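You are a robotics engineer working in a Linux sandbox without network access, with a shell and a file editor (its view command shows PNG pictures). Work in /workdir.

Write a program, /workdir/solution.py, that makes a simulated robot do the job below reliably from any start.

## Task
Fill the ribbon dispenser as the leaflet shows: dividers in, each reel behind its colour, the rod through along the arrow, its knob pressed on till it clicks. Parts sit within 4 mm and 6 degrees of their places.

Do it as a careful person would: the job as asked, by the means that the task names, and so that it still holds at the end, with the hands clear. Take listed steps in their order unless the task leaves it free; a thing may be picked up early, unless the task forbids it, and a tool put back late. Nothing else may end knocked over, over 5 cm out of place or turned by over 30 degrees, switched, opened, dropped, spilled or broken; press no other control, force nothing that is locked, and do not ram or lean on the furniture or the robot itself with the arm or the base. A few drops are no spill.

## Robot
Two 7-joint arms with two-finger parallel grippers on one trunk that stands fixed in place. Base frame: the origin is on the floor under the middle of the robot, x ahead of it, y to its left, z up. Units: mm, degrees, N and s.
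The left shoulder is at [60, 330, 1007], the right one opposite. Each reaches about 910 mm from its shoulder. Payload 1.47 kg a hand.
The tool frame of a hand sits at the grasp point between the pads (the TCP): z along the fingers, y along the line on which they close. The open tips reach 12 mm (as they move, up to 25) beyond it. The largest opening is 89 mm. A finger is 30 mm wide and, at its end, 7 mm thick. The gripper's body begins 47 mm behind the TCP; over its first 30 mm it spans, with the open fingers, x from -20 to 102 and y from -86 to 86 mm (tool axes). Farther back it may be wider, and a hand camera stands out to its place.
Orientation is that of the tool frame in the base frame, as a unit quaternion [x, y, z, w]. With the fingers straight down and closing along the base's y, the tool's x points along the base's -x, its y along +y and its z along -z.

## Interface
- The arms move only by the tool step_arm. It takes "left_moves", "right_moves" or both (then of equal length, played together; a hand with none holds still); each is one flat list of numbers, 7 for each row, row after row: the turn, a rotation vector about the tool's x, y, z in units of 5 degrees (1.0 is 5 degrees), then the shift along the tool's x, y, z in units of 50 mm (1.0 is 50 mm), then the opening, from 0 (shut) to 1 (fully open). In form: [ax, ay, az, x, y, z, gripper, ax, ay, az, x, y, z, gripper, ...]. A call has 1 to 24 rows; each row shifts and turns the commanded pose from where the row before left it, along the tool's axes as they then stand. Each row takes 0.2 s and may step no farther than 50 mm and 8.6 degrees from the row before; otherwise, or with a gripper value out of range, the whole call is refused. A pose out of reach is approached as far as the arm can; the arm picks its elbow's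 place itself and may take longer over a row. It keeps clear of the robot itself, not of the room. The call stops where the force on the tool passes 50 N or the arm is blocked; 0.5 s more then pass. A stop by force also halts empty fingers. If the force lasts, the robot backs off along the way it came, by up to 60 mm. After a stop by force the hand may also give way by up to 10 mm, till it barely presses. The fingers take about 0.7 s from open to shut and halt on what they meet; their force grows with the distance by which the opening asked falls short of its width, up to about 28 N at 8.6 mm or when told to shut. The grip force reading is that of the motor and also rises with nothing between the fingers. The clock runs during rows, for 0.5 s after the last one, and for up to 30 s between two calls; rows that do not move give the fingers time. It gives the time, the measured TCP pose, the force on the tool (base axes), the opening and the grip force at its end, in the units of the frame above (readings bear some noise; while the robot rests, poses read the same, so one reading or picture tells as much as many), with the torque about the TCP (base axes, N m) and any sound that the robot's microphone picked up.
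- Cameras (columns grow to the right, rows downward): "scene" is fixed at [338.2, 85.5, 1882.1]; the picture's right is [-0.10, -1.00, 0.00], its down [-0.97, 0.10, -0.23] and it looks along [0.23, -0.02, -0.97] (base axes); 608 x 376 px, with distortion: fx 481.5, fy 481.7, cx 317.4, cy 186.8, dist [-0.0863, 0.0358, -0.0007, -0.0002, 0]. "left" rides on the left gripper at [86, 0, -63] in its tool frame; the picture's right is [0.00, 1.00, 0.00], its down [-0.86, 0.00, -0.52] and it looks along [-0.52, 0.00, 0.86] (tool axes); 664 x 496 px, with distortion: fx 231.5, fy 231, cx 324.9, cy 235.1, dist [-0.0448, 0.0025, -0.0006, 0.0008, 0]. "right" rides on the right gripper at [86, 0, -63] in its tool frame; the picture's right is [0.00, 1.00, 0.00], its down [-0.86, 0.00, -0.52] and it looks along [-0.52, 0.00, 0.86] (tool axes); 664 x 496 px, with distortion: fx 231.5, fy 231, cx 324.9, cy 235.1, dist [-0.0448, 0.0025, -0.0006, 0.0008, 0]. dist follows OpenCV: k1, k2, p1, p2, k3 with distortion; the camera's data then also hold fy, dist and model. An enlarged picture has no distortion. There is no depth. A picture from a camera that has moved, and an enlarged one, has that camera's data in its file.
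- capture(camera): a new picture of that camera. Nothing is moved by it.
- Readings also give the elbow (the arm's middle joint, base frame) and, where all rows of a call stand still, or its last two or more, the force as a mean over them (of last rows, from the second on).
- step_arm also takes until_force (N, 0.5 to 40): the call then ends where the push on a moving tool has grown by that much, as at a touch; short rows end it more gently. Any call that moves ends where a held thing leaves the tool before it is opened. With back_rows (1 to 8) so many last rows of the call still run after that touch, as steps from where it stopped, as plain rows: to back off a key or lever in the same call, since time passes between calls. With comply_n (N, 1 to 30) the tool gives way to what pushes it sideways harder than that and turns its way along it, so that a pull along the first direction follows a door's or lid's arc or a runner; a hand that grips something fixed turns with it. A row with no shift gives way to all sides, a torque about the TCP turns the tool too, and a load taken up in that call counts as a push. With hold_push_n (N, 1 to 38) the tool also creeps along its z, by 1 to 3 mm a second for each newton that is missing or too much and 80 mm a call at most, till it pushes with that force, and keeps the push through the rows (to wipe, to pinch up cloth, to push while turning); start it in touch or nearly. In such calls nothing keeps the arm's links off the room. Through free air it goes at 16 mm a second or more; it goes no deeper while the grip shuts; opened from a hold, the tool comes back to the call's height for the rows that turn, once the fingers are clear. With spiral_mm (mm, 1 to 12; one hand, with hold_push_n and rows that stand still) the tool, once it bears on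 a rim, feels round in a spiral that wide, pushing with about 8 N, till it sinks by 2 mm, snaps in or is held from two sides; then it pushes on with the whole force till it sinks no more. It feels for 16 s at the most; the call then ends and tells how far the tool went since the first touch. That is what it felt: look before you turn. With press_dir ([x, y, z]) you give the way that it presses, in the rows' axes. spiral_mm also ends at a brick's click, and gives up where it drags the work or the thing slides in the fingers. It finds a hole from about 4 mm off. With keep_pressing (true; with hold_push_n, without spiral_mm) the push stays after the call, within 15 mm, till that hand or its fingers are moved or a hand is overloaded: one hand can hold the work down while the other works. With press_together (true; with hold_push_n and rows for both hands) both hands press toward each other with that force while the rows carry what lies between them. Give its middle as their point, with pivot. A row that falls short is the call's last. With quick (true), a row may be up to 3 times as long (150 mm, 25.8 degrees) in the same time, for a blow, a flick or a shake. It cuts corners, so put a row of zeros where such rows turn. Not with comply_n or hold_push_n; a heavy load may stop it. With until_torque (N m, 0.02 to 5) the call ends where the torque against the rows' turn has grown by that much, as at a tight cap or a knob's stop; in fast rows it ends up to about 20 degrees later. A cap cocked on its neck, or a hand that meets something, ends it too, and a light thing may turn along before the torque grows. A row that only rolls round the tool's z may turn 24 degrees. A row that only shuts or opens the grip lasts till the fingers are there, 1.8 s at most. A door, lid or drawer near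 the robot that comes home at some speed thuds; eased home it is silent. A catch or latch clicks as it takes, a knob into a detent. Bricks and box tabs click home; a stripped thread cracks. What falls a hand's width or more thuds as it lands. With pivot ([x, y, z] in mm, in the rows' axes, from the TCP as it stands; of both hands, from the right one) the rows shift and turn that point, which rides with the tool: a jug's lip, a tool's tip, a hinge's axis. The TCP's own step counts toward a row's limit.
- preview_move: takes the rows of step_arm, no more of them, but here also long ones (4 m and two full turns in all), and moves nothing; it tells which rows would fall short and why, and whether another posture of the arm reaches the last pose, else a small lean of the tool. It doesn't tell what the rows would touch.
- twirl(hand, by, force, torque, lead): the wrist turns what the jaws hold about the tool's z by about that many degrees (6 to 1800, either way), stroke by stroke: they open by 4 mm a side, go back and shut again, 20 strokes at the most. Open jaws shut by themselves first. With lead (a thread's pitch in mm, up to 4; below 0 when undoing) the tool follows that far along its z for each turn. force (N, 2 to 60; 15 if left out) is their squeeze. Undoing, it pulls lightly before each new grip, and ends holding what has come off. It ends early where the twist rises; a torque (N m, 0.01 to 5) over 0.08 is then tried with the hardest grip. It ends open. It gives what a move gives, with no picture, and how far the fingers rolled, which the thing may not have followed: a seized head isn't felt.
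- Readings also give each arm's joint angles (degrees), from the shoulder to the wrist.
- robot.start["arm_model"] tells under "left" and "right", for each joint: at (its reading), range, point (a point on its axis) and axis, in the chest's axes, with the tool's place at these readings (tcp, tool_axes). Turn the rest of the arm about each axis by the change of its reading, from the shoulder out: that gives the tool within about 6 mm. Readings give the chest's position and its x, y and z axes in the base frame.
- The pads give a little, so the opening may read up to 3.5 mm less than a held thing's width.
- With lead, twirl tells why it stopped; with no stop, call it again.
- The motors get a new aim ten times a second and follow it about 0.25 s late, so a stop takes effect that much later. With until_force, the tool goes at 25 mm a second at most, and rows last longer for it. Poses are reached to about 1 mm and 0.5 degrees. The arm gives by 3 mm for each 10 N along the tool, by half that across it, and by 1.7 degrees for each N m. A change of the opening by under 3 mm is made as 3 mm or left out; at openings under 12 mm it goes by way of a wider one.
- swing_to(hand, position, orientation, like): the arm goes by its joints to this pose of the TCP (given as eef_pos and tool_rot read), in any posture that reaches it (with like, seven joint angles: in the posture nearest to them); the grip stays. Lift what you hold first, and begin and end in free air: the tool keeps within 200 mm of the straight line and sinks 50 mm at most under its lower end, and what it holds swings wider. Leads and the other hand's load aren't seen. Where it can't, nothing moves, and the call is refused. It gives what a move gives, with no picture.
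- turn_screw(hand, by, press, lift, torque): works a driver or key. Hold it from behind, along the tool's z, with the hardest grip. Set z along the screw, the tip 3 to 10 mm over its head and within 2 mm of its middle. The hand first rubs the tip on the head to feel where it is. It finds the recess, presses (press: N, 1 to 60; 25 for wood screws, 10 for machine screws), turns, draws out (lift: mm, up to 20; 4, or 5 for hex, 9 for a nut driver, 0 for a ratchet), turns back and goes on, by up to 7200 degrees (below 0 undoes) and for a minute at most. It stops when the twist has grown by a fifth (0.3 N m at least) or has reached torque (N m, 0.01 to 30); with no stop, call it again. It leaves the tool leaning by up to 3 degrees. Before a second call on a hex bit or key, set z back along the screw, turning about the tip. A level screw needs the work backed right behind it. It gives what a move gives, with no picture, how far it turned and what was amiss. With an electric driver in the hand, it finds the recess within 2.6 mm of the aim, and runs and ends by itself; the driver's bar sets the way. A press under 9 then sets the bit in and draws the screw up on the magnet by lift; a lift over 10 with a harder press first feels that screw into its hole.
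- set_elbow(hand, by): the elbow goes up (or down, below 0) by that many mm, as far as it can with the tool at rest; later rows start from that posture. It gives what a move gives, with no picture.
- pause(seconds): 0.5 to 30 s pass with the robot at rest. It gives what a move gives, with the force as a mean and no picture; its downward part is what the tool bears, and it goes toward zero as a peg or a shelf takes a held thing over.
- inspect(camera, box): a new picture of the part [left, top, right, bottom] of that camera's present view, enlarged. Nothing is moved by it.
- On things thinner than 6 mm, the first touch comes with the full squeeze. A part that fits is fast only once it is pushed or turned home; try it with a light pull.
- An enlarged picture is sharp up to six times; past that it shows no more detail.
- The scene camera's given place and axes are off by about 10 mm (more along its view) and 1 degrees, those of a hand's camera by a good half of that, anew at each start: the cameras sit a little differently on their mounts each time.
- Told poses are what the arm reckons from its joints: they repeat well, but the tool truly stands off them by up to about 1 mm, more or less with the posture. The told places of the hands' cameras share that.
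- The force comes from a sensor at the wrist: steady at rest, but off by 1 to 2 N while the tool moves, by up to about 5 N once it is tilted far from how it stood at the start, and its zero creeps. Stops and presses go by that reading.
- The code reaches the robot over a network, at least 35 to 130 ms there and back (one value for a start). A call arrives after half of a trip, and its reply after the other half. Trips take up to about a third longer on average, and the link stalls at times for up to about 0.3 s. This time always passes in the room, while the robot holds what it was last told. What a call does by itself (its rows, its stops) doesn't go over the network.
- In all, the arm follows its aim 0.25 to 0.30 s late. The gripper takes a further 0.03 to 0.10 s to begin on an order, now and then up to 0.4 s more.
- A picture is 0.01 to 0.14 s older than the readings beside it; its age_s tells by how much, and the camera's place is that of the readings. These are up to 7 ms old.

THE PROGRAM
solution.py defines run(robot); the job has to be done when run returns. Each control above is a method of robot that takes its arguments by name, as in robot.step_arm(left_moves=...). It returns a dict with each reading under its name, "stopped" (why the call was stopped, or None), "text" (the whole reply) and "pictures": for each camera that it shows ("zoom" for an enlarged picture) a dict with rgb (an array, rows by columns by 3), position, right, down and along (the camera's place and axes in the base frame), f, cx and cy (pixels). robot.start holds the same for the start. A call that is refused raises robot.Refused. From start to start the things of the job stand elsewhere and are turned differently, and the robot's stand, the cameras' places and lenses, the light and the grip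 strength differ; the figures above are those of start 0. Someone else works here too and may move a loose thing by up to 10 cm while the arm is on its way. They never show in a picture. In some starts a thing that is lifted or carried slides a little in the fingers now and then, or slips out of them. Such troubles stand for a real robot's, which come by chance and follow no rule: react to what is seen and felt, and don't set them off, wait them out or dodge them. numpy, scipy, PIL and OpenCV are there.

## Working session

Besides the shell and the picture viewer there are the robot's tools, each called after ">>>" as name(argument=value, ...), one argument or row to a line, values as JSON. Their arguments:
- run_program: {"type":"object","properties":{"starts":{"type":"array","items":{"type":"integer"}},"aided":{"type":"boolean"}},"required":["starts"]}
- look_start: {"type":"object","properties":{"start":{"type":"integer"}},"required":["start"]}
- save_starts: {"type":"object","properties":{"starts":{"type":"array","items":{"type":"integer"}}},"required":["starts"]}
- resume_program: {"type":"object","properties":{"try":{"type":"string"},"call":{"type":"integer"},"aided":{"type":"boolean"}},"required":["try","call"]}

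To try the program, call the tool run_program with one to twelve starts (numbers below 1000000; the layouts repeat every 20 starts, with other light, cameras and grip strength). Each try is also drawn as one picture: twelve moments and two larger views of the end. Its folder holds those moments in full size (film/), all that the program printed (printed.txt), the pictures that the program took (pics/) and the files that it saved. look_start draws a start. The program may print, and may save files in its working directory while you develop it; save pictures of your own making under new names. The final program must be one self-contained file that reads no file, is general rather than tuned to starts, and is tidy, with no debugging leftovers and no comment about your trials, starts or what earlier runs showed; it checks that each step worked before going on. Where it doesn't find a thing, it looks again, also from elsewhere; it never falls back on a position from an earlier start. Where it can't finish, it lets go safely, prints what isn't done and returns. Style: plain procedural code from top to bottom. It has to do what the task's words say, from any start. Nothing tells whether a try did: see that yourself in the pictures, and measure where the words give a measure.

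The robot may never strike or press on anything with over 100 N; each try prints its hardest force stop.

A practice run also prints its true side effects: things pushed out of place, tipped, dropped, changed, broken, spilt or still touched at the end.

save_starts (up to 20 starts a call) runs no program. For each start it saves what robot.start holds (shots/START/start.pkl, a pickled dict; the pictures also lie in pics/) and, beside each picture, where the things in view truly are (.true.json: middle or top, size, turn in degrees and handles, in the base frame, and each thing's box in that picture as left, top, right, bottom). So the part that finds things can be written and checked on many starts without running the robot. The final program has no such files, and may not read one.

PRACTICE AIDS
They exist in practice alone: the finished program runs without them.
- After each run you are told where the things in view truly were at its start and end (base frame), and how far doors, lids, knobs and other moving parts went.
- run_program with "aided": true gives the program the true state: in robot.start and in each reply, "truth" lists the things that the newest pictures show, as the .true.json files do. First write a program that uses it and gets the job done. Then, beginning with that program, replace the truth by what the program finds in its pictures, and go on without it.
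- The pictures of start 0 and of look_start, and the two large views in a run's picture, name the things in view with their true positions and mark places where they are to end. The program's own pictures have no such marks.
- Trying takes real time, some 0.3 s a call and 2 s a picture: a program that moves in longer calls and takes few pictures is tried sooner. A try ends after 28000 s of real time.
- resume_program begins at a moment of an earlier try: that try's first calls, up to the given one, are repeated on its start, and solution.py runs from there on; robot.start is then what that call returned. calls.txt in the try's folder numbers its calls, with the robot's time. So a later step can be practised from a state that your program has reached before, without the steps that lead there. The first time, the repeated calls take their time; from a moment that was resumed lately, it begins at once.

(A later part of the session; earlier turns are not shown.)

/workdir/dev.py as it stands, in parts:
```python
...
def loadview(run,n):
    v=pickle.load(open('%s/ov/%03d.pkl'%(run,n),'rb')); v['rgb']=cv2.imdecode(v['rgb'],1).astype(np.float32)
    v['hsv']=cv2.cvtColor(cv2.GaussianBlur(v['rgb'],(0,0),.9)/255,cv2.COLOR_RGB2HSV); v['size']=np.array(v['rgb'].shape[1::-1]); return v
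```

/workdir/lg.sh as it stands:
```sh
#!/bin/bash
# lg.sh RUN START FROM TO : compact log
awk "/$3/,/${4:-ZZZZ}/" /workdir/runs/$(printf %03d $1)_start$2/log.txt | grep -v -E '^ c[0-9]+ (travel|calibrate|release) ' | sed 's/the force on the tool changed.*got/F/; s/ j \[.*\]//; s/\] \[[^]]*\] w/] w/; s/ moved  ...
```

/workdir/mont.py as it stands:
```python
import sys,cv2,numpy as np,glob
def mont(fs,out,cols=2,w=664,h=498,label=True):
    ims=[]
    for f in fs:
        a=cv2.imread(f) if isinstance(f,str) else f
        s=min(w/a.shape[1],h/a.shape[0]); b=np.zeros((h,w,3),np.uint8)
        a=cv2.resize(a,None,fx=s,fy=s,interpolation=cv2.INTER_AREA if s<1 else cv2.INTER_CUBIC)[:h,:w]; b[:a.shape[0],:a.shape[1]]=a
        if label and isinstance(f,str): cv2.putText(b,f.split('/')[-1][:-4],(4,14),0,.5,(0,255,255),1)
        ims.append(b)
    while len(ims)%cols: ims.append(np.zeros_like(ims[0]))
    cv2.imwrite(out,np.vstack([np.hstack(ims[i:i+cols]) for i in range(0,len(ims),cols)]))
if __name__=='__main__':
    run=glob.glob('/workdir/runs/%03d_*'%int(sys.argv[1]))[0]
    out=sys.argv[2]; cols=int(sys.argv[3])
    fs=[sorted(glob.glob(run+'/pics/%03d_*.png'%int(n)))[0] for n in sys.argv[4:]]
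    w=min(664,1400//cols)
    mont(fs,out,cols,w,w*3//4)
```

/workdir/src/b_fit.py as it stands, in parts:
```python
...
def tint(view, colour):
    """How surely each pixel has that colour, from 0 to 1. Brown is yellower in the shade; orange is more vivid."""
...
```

View /workdir/my/a.jpg

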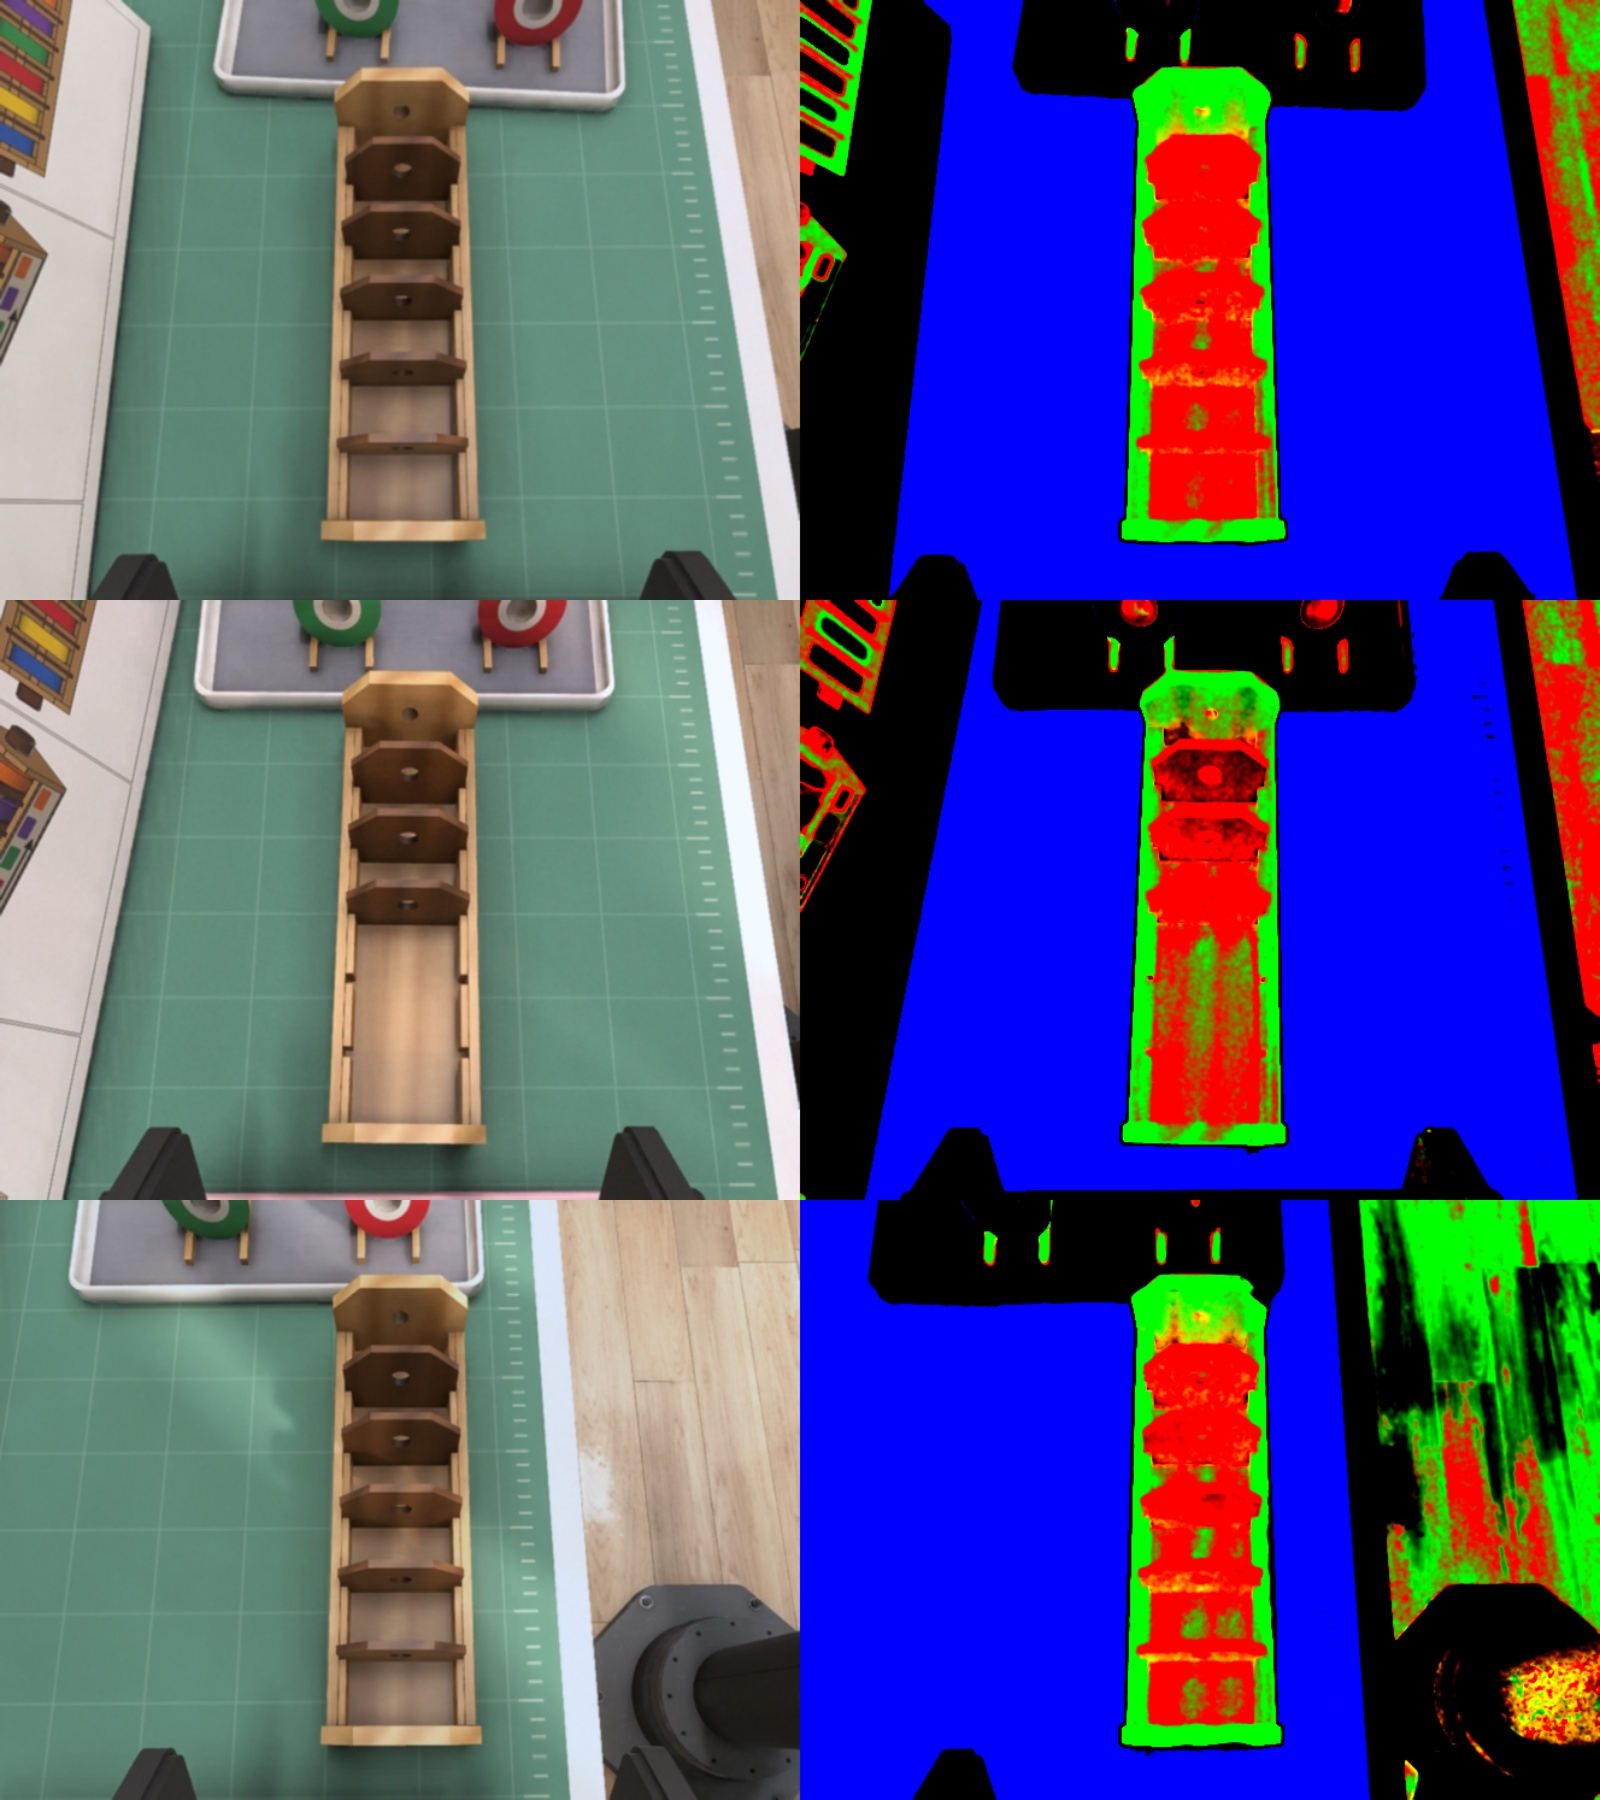

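```bash
cd /workdir; ./lg.sh 16 6 'insert_rod' | head -48; echo; ./lg.sh 16 17 'start_rod' | head -16
```

```text
>> insert_rod rod
>> clear_line knob
>> find knob
 fit99 recognise KNOB pics [418] q1.02 [483.9 240.5 758.1|0.0 -0.1 89.8] vs [-1.1 0.5 -3.9] yaw -85.0 tilt 89
 c419 find l: [489.6 335.4 930.2] h-0 err [ 0.6 -0.09 -0.05] w 88.8 F [0.0, -1.0, 0.5] 
 fit100 recognise KNOB pics [418, 420] q0.90 [484.2 240.5 759.9|-0.0 -0.2 89.5] vs [-0.8 0.5 -2.1] yaw -85.0 tilt 89
<< find [484.2 240.5 759.9|-0.0 -0.2 89.5]
>> start_rod rod
>> find rod
 fit101 recognise ROD pics [424] q0.66 [543.6 208.8 758.1|-0.0 -1.1 90.1] vs [-0.5 47.3 -2.6] yaw 0.0 tilt 90
 c425 find l: [488.7 304.1 930.2] h-0 err [-0.3 0.33 -0.05] w 88.8 F [-0.5, -0.8, 0.1] 
 fit102 recognise ROD pics [424, 426] q0.64 [543.7 209.0 758.6|0.0 -1.6 90.0] vs [-0.4 47.4 -1.1] yaw 0.0 tilt 90
<< find [543.7 209.0 758.6|0.0 -1.6 90.0]
>> take left rod
 fit103 take ROD pics [429] q0.44 [543.9 205.8 758.1|-0.0 -2.4 90.2] vs [-0.4 44.2 0. ] yaw 0.0 tilt 90
>> let_go
PRINT Trouble: the rod is not where it was.
>> check left
 fit104 locate_frame FRAME pics [436] q0.98 [593.0 -22.6 775.3|-0.2 0.0 -89.4] vs [ 0. 0.4 -0.7] yaw -89.0 tilt 0
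<< check 11 0.89/0.3 0.92/0.6 0.91/0.9 0.89/0.5 0.78/0.4 0.83/1.0 0.93/1.4 0.80/1.0 0.79/0.8 0.80/1.1 0.75/1.1 0.00/0.7
>> insert_rod rod
>> clear_line knob
>> find knob
 fit105 recognise KNOB pics [440] q1.05 [483.7 240.8 758.7|-0.0 -0.1 -90.1] vs [-1.3 0.8 -3.3] yaw -85.0 tilt 89
 c441 find l: [488.8 336.1 930. ] h0 err [-0.2 0.26 -0.25] w 88.8 F [-0.7, -0.8, -0.1] 
 fit106 recognise KNOB pics [440, 442] q0.92 [484.3 240.8 761.1|0.0 -0.2 -89.9] vs [-0.7 0.8 -0.9] yaw -85.0 tilt 89
<< find [484.3 240.8 761.1|0.0 -0.2 -89.9]
>> start_rod rod
>> find rod
 fit107 recognise ROD pics [446] q0.67 [543.8 200.5 761.4|0.0 0.6 90.1] vs [-0.5 39. -2.9] yaw 0.0 tilt 90
 c447 find l: [488.6 296.1 930.8] h0 err [-0.4 0.6 0.55] w 88.8 F [-0.7, -0.6, 0.3] 
 fit108 recognise ROD pics [446, 448] q0.65 [544.0 200.6 764.2|0.0 1.6 90.2] vs [-0.4 39. -2.2] yaw 0.0 tilt 90
<< find [544.0 200.6 764.2|0.0 1.6 90.2]
>> take left rod
 fit109 take ROD pics [451] q0.47 [543.8 196.1 764.0|-0.0 1.9 90.1] vs [-0.4 34.6 -2.9] yaw 0.0 tilt 90
 c452 take l: [544.1 189.2 820.7] h-90 err [ 0.3 -0.45 0.48] w 34.8 F [-0.7, -0.6, -0.2] 
 c453 take l: [544.2 189.3 780.5] h-90 err [ 0.4 -0.35 0.28] w 34.8 F [-0.4, -0.5, -0.1] 
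 c454 take l: [544.1 189.3 780.7] h-90 w 21.9 F [-0.4, -0.7, -0.1] 
 c456 carry l: [589.2 385. 837.4] h90 err [ 0.36 0.72 -0.33] w 21.9 F [-0.6, -0.7, -2.6] 
 c457 start_rod l: [588.7 384.3 826.9] h90 err [-0.14 0.02 -0.02] w 21.9 F [-0.5, -0.8, -2.4] 
 TRUE 460 ribbon rod [589.0, 290.0, 789.0] 146.0 80 was [544. 280. 763.]
 TRUE 460 rod end knob [649.0, 327.0, 795.0] 90.0 79 was [485. 240. 762.]
 TRUE 460 pink parts tray [549.0, 293.0, 779.0] 90.0 10 was [585. 280. 752.]
 fit110 locate_frame FRAME pics [460] q1.00 [593.2 -23.2 776.0|-0.2 0.0 -89.5] vs [ 0.2 -0.2 -0. ] yaw -89.0 tilt 0
 fit111 witness FRAME pics [460, 461] q0.97 [593.2 -23.2 776.2|-0.2 0.1 -89.4] vs [ 0.2 -0.2 0.2] yaw -89.0 tilt 0
 fit112 locate_frame FRAME pics [464] q0.92 [593.6 -23.4 776.2|-0.1 -0.0 -89.5] vs [ 0.6 -0.4 0.2] yaw -89.0 tilt 0
 fit113 witness FRAME pics [464, 465] q0.95 [593.7 -23.5 775.9|-0.1 -0.0 -89.5] vs [ 0.7 -0.5 -0.1] yaw -89.0 tilt 0
 fit114 regard ROD pics [460, 461, 464, 465, 466] q0.31 [588.8 377.0 804.3|-0.1 11.1 -89.8] vs [ 0.2 -29.3 -7.5] yaw 146.0 tilt 80

>> start_rod rod
>> find rod
 fit117 recognise ROD pics [506] q0.64 [595.5 110.8 760.9|-0.0 -2.1 90.2] vs [ 1.2 48.2 2.2] yaw 0.0 tilt 90
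 c507 find l: [536.5 206.3 929.9] h-0 err [-0.5 0.48 -0.17] w 88.7 F [0.5, -0.1, -0.1] 
 fit118 recognise ROD pics [506, 508] q0.65 [595.2 110.0 757.4|-0.0 0.5 90.4] vs [ 0.3 47.5 -6.7] yaw 0.0 tilt 90
<< find [595.2 110.0 757.4|-0.0 0.5 90.4]
>> take left rod
 fit119 take ROD pics [511] q0.52 [595.2 105.5 760.1|0.0 1.7 90.6] vs [ 0.1 43. -6.4] yaw 0.0 tilt 90
 c512 take l: [595.8 98.7 816.1] h-90 err [ 0.51 -0.31 -0.18] w 34.8 F [0.5, -0.2, 0.0] 
 c513 take l: [595.7 99.3 776.2] h-90 err [ 0.41 0.29 -0.08] w 34.8 F [0.4, 0.1, -0.1] 
 c514 take l: [595.6 99.3 776.2] h-90 w 22.0 F [0.5, 0.0, -0.1] 
 c516 carry l: [538.6 290.3 836.4] h90 err [-0.25 -0.07 -0.63] w 22.0 F [0.7, 0.0, -2.1] 
 c517 start_rod l: [538.6 290.7 826.2] h90 err [-0.25 0.33 0.47] w 22.0 F [0.5, 0.4, -2.0] 
 TRUE 520 ribbon rod [539.0, 198.0, 792.0] 142.0 78 was [594. 180. 763.]
 TRUE 520 pink parts tray [499.0, 209.0, 783.0] 90.0 12 was [635. 180. 752.]
 fit120 locate_frame FRAME pics [520] q0.98 [540.2 -115.6 775.6|-0.2 -0.1 -89.8] vs [ 0.1 0.4 -0.4] yaw -90.0 tilt 0
```

```bash
cd /workdir; cat > t23.py <<'E'
from dev import *
import sys
out=[]
for a in sys.argv[2:]:
    run,n=a.split(':'); run='runs/'+run.replace('_','_start')
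    v=loadview(run,int(n))
    a=np.clip(v['rgb'],0,255).astype(np.uint8)[...,::-1]
    b=np.dstack([tint(v,'mat'),tint(v,'timber' if sys.argv[1]=='t' else 'wood'),tint(v,'brown')])*255
    out.append(np.hstack([a,b.astype(np.uint8)]))
cv2.imwrite('my/a.jpg',np.vstack([cv2.resize(o,(1328,498)) for o in out]))
E
python t23.py t 016_6:424 016_6:429 016_17:506; ./lg.sh 16 6 'survey' 'read_label' | grep -A5 'find rod'
```

```text
>> find rod
 fit5 recognise ROD pics [42] q0.70 [543.1 359.3 758.3|-0.0 -0.6 -89.9] vs [ -0.8 -39.2 -3.4] yaw 0.0 tilt 90
 c43 find l: [489.5 454.8 929.1] h-0 err [ 0.5 0.5 -0.9] w 88.8 F [0.2, -0.1, 0.4] 
 fit6 recognise ROD pics [42, 44] q0.67 [543.2 360.0 758.1|-0.0 -3.6 -89.8] vs [ -0.3 -38.3 2.4] yaw 0.0 tilt 90
<< find [543.2 360.0 758.1|-0.0 -3.6 -89.8]
>> find frame
```

View /workdir/my/a.jpg

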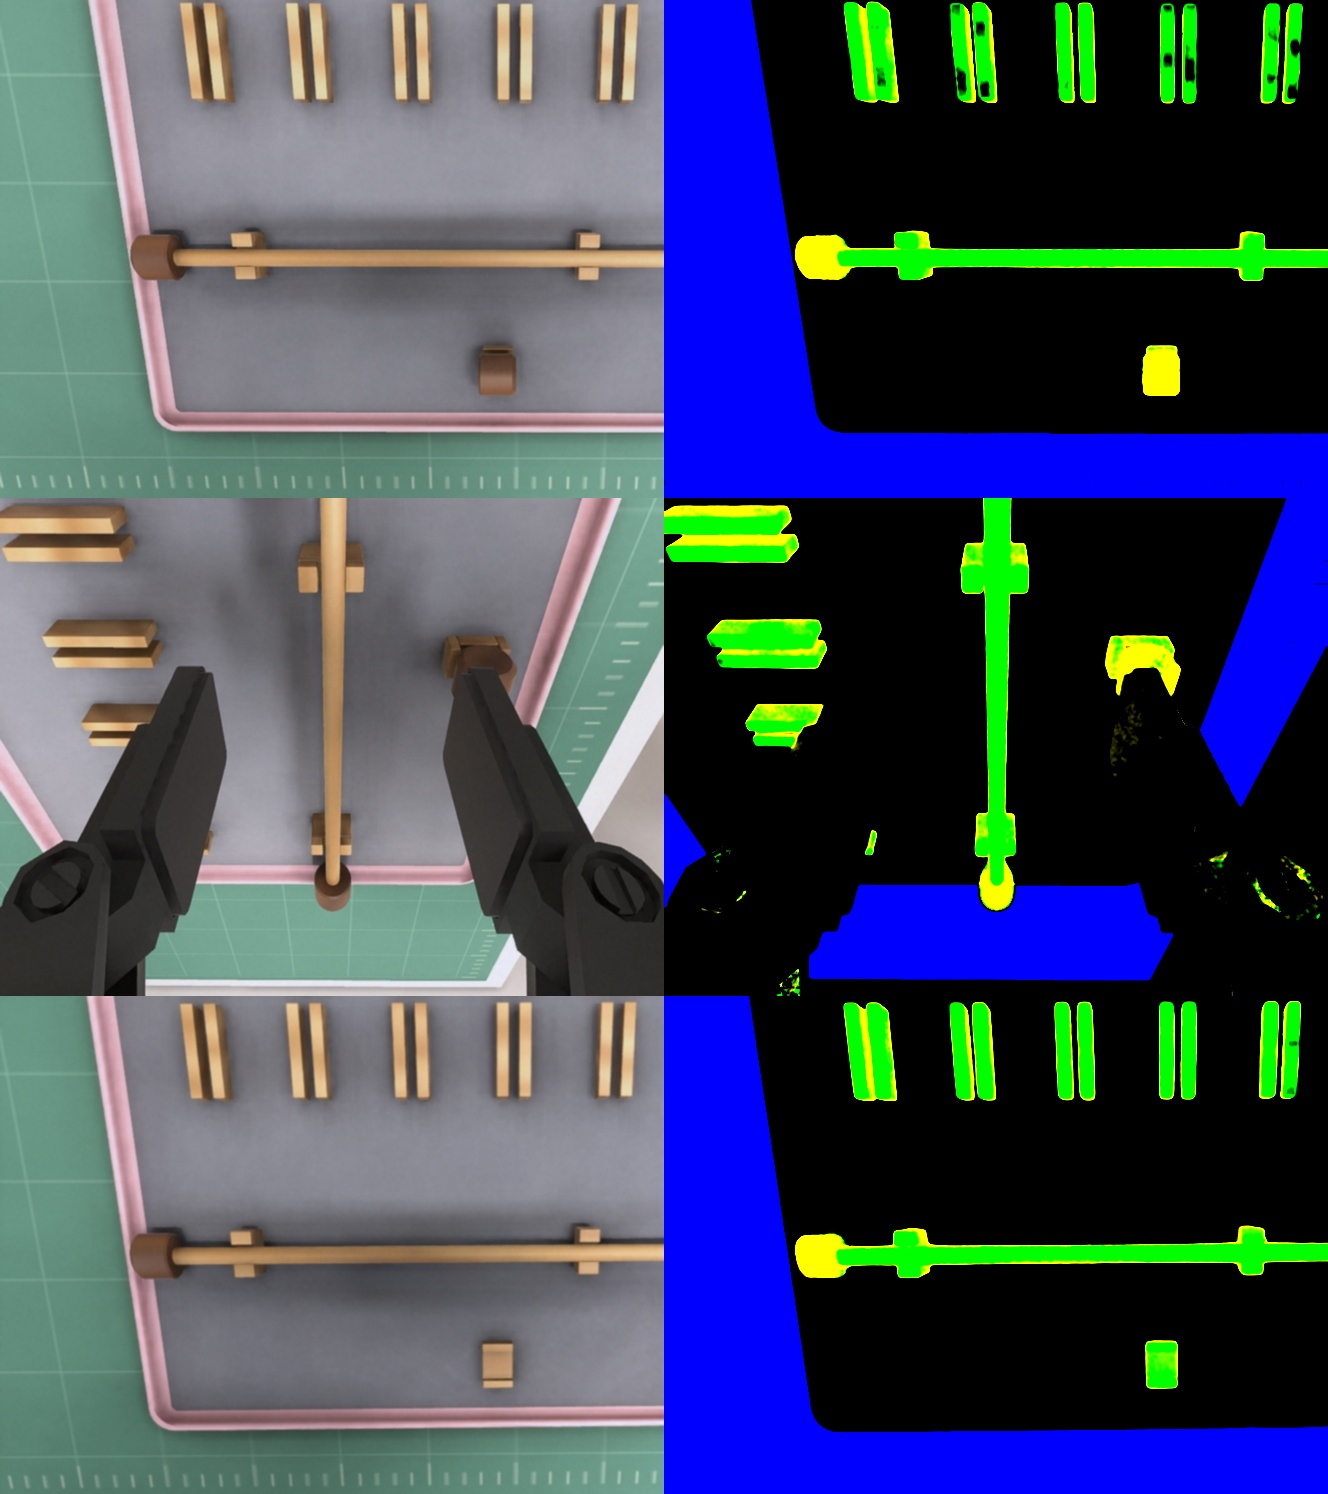

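```bash
cd /workdir; cat tcol.py; ./lg.sh 16 9 'survey' | head -24; grep -E '^ c' runs/016_start9/log.txt | sed -n '25,32p' | cut -c1-200; tail -5 runs/016_start9/calls.txt | cut -c1-250; echo; ./lg.sh 16 7 'move_frame' | head -24
```

```text
import dev,glob,pickle
from dev import *
from multiprocessing import Pool
MAT=cv2.cvtColor(np.float32([[[155,.31,1]]]),cv2.COLOR_HSV2RGB)[0,0]
def cast(run):
    out={}
    for f in sorted(glob.glob(run+'/ov/*.pkl'))[8:40]:
        v=loadview(run,int(f.split('/')[-1][:-4])); h=v['hsv'][::4,::4]; r=v['rgb'][::4,::4]
        m=(abs(h[...,0]-155)<40)&(h[...,1]>.12)&(h[...,1]<.5)&(h[...,2]>.2)
        if m.mean()>.15: c=np.median(r[m],0)/MAT; out.setdefault(v['hand'],[]).append(c/c.mean())
    return {h:np.median(a,0).astype(np.float32) for h,a in out.items()}
CAST={}
def view(run,n):
    if run not in CAST:
        p=run+'/cast.pkl'
        if not os.path.exists(p): pickle.dump(cast(run),open(p,'wb'))
        CAST[run]=pickle.load(open(p,'rb'))
    v=loadview(run,n); v['rgb']=v['rgb']/CAST[run].get(v['hand'],np.ones(3,np.float32)); v['hsv']=cv2.cvtColor(cv2.GaussianBlur(v['rgb'],(0,0),.9)/255,cv2.COLOR_RGB2HSV); return v
def tpose(t):
    c=np.array(t['centre']); n=t['name']
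    if 'divider' in n and t['tilt']<4: return DIVIDER,pose(c+(0,0,3),(0,0,t['yaw'])),'divider'
    if 'knob' in n and abs(t['tilt']-90)<4: return KNOB,pose(c,(0,0,-90)),'knob'
    if 'frame' in n: return FRAME,pose(c+(0,0,8),(0,0,t['yaw'])),'frame'
    if 'ribbon rod' in n: return ROD,pose(c,(0,0,-90+wrap(2*t['yaw'])/2))@pose((-118.3,0,0)),'rod'
    if 'satin' in n and abs(t['tilt']-90)<4: return REEL,pose(c,(0,0,t['yaw']+90)),n.split()[0]
def one(run):
    rng=np.random.default_rng(0); out={}; U=lambda a,b:rng.uniform(a,b,30); K=lambda:rng.choice([-1,1],30); C=lambda a:np.full(30,a)
    fs=sorted(glob.glob(run+'/ov/*.pkl'))[8:]
    for f in rng.choice(fs,min(len(fs),70),replace=False):
        v=view(run,int(f.split('/')[-1][:-4]))
        things=[p for p in map(tpose,v['truth']) if p]; eye=v['camera'][:3,3]
        for i,(s,M,k) in enumerate(things):
            zoom=v['f']/norm(M[:3,3]-eye)
            if zoom<2 and k!='frame': continue
            M=fit([(v,s)],M,(1,1,1,.1,.1,1),{'divider':'brown','knob':'brown','rod':'timber'}.get(k,k),(1.3,.8,.5,.3))[0]
            e=apply(inv(M),eye); d=unit(e); a=np.arctan2(e[2],e[1])+U(-.9,.9); G={}
            if k=='frame': G={'frame floor':np.c_[U(-108,108),U(-22,22),C(-25.9)],'frame top':np.c_[K()*U(114,118),U(-19,19),C(20.1)],'frame end':np.c_[K()*rng.choice([111.9,120.1],30),K()*U(9,25),U(-8,5)]}
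            elif k=='divider':
                G={'div top':np.c_[U(-.6,.6),U(-13,13),C(20.1)],'div shoulder':np.c_[U(-.6,.6),C(23*np.sign(e[1])),C(13.1)]}
                if abs(d[0])>.25: G['div face']=np.c_[np.sign(e[0])*C(2.1),K()*U(9,22),U(-6,8)]
            elif k=='knob': G={'knob':np.c_[U(-6,6),11.1*np.cos(a),11.1*np.sin(a)]}
            elif k=='rod': G={'head':np.c_[U(-14,-4),11.1*np.cos(a),11.1*np.sin(a)],'shaft':np.c_[U(50,200),4.1*np.cos(a*0+np.arctan2(e[2],e[1])),4.1*np.sin(a*0+np.arctan2(e[2],e[1]))]}
            else:
                G={k:np.c_[U(-6,6),23.6*np.cos(a),23.6*np.sin(a)]}
                if abs(d[0])>.25: b=U(0,3.14); G[k+' face']=np.c_[np.sign(e[0])*C(10.1),20*np.cos(b),20*np.sin(b)]
            for g,P in G.items():
                W=apply(M,P); u=project(v,W); ok=((u>5)&(u<v['size']-5)).all(1)
                for j,(s2,M2) in enumerate([(a,b) for a,b,_ in things]+v['hidden by']):
                    if j==i: M2=M
                    ok[ok]=~blocked(s2,apply(inv(M2),W[ok]),apply(inv(M2),eye))
                if ok.sum()>10: h=sample(v['hsv'],u[ok][None])[0]; h[:,0]=wrap(h[:,0]-130)+130; out.setdefault(g,[]).append((*np.median(h,0),int(run[5:8]),int(run.split('start')[1]),v['n']))
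    return out
if __name__=='__main__':
    out={}
    for o in Pool(2).map(one,sorted(glob.glob('runs/01[45]_*'))):
        for k,a in o.items(): out.setdefault(k,[]).extend(a)
    pickle.dump(out,open('my/col.pkl','wb'))
    for k,a in sorted(out.items()):
        a=np.array(a); print(k,len(a),np.percentile(a[:,0],[2,10,50,90,98]).round().astype(int),*[str(np.percentile(a[:,i],[2,10,50,90,98])).replace('0.','.') for i in (1,2)])
>> survey
<< [('front', 289), ('back', 672), ('wall', 536)]
>> find rod
 fit5 recognise ROD pics [42] q0.76 [446.7 261.2 757.0|-0.0 0.8 -91.2] vs [ 0.3 -38.3 -7.6] yaw -1.0 tilt 90
 c43 find l: [388.8 355.7 929.8] h0 err [-0.2 -0.48 -0.2 ] w 88.8 F [0.3, -0.5, -0.2] 
 fit6 recognise ROD pics [42, 44] q0.71 [446.8 261.2 758.1|-0.0 0.0 -91.1] vs [ 0.6 -38.3 -5. ] yaw -1.0 tilt 90
<< find [446.8 261.2 758.1|-0.0 0.0 -91.1]
>> find frame
 fit7 recognise FRAME pics [50] q0.66 [494.3 -148.1 776.6|-0.1 0.2 104.0] vs [ 6.3 -29.1 0.6] yaw -76.0 tilt 0
 c51 find r: [ 389. -243.1 930.3] h-0 err [ 0. -0.03 0.3 ] w 88.4 F [0.1, -0.2, 0.0] 
 fit8 recognise FRAME pics [50, 52] q0.63 [494.4 -148.4 776.4|-0.0 0.0 104.0] vs [ 6.4 -29.4 0.4] yaw -76.0 tilt 0
<< find [494.4 -148.4 776.4|-0.0 0.0 104.0]
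>> workplace
<< workplace [496.8 -142.0 776.0|0.0 0.0 -90.0]
>> read_label
>> let_go
PRINT Trouble: swing_to was refused: it found no way there; nothing moved.
>> survey
<< [('front', 289), ('back', 672), ('wall', 536)]
>> find rod
 fit9 recognise ROD pics [70] q0.76 [447.0 261.4 757.2|-0.0 1.1 -91.2] vs [ 0.4 -38.1 -8.1] yaw -1.0 tilt 90
 c71 find l: [388.7 356.3 929.5] h-0 err [-0.3 -0.08 -0.5 ] w 88.8 F [0.4, -0.2, -0.1] 
 fit10 recognise ROD pics [70, 72] q0.72 [447.0 261.4 756.8|-0.0 0.6 -91.2] vs [ 0.5 -38.1 -7.4] yaw -1.0 tilt 90
<< find [447.0 261.4 756.8|-0.0 0.6 -91.2]
 c58 travel l: [ 408.5  229.9 1019.9] h-0 err [-0.5 -0.1 -0.1] [ 0.13  0.05 -0.1 ] w 88.8 F [0.2, -0.4, -0.1] j [ 17 -34   1 143  -5  57  20] 
 c61 travel l: [ 429.9  389.  1000. ] h0 err [-0.1  0.   0. ] [-0.01 -0.21  0.11] w 88.8 F [0.0, -0.1, -0.2] j [-10 -28   0 140   2  57 -11] 
 c63 travel r: [ 408.7 -229.9 1019.8] h0 err [-0.3  0.1 -0.2] [ 0.23 -0.17  0.03] w 88.8 F [0.2, -0.3, 0.0] j [ 17 -34   1 144  -5  56  20] 
 c66 travel r: [ 430.2 -531.6 1000.1] h-0 err [ 0.2 -0.6  0.1] [ 0.26 -0.1  -0.32] w 88.8 F [0.1, -0.1, 0.2] j [-29 -17  -2 131   6  57 -34] 
 c68 travel l: [ 409.7  250.  1020.6] h-0 err [0.7 0.  0.6] [ 0.14  0.07 -0.21] w 88.8 F [0.0, -0.4, 0.2] j [ 14 -35   1 144  -4  57  16] 
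 c71 find l: [388.7 356.3 929.5] h-0 err [-0.3  -0.08 -0.5 ] [ 0.14  0.07 -0.21] w 88.8 F [0.4, -0.2, -0.1] j [  7 -38 -13 160 -10  42   2] 
 c74 travel l: [ 429.9  389.  1000.1] h0 err [-0.1  0.   0.1] [0.11 0.13 0.01] w 88.8 F [0.3, -0.2, 0.2] j [-10 -27   0 140   2  58 -11] 
 c76 travel r: [ 408.4 -147.7 1020.3] h0 err [-0.6   0.67  0.3 ] [-0.   -0.17 -0.  ] w 88.8 F [0.2, -0.4, 0.1] j [ 30 -27   1 138  -9  56  35] 
183 249.4 s inspect
184 251.4 s step_arm
185 251.4 s inspect
186 254.3 s swing_to
187 255.7 s step_arm

>> move_frame
 fit10 locate_frame FRAME pics [70] q0.87 [637.5 -136.0 777.0|0.1 -0.0 -30.7] vs [-0.5 -0. 1. ] yaw -31.0 tilt 0
 c71 move_frame r: [ 637.2 -136.3 819.4] h-31 err [-0.27 -0.26 0.01] w 88.8 F [-0.2, 0.4, -0.1] 
 c72 move_frame r: [ 638.1 -135.9 769.9] h-31 err [0.63 0.14 0.51] w 88.8 F [-0.2, 0.2, -0.3] 
 c73 move_frame r: [ 639.6 -135. 775.8] h-31 w 9.6 F [-1.2, 0.2, 7.9] STOP
>> let_go
PRINT Trouble: the fingers did not shut on the frame.
>> find frame
 TRUE 81 dispenser frame [696.0, -131.0, 768.0] -31.0 0 was [ 638. -136. 768.]
 fit11 recognise FRAME pics [82] q0.64 [717.7 -143.1 777.8|0.1 0.0 149.1] vs [ 21.7 -12.2 1.8] yaw -31.0 tilt 0
 c83 find r: [ 589. -238. 931.2] h0 err [ 0. 0.15 -0.06] w 88.8 F [-0.5, 0.2, 0.0] 
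 fit12 recognise FRAME pics [82, 84] q0.68 [710.6 -138.8 777.4|0.1 0.0 149.1] vs [14.6 -7.8 1.4] yaw -31.0 tilt 0
<< find [710.6 -138.8 777.4|0.1 0.0 149.1]
>> move_frame
 fit13 locate_frame FRAME pics [87] q0.98 [696.3 -130.9 777.0|-0.0 0.1 -30.9] vs [0.3 0.1 1. ] yaw -31.0 tilt 0
 c88 move_frame r: [ 695.8 -130.9 819.4] h149 err [-0.48 0.01 0.06] w 88.8 F [-0.1, 0.2, -0.2] 
 c89 move_frame r: [ 695.7 -131.3 769.5] h149 err [-0.58 -0.39 0.16] w 88.8 F [-0.2, 0.1, 0.3] 
 c90 move_frame r: [ 695.8 -131.3 769.8] h149 w 73.9 F [-0.2, -0.1, 0.2] 
 c91 move_frame r: [ 587.3 -108.6 786.5] h90 err [-0.48 -0.6 0.11] w 73.9 F [-0.3, 0.1, -2.1] 
 ! call 92 stopped in row 7 (right hand): F []
 c92 move_frame r: [ 587.7 -108.9 769.6] h90 err [ 0.16 -0.6 2.16] w 73.9 F [-0.6, -0.1, -1.6] STOP
 TRUE 100 dispenser frame [588.0, -110.0, 768.0] -90.0 0 was [ 696. -131. 768.]
 fit14 locate_frame FRAME pics [100] q0.93 [586.9 -110.1 775.7|-0.0 0.0 -90.1] vs [-1.1 -0.1 -0.3] yaw -90.0 tilt 0
>> insert_divider divider 1
```

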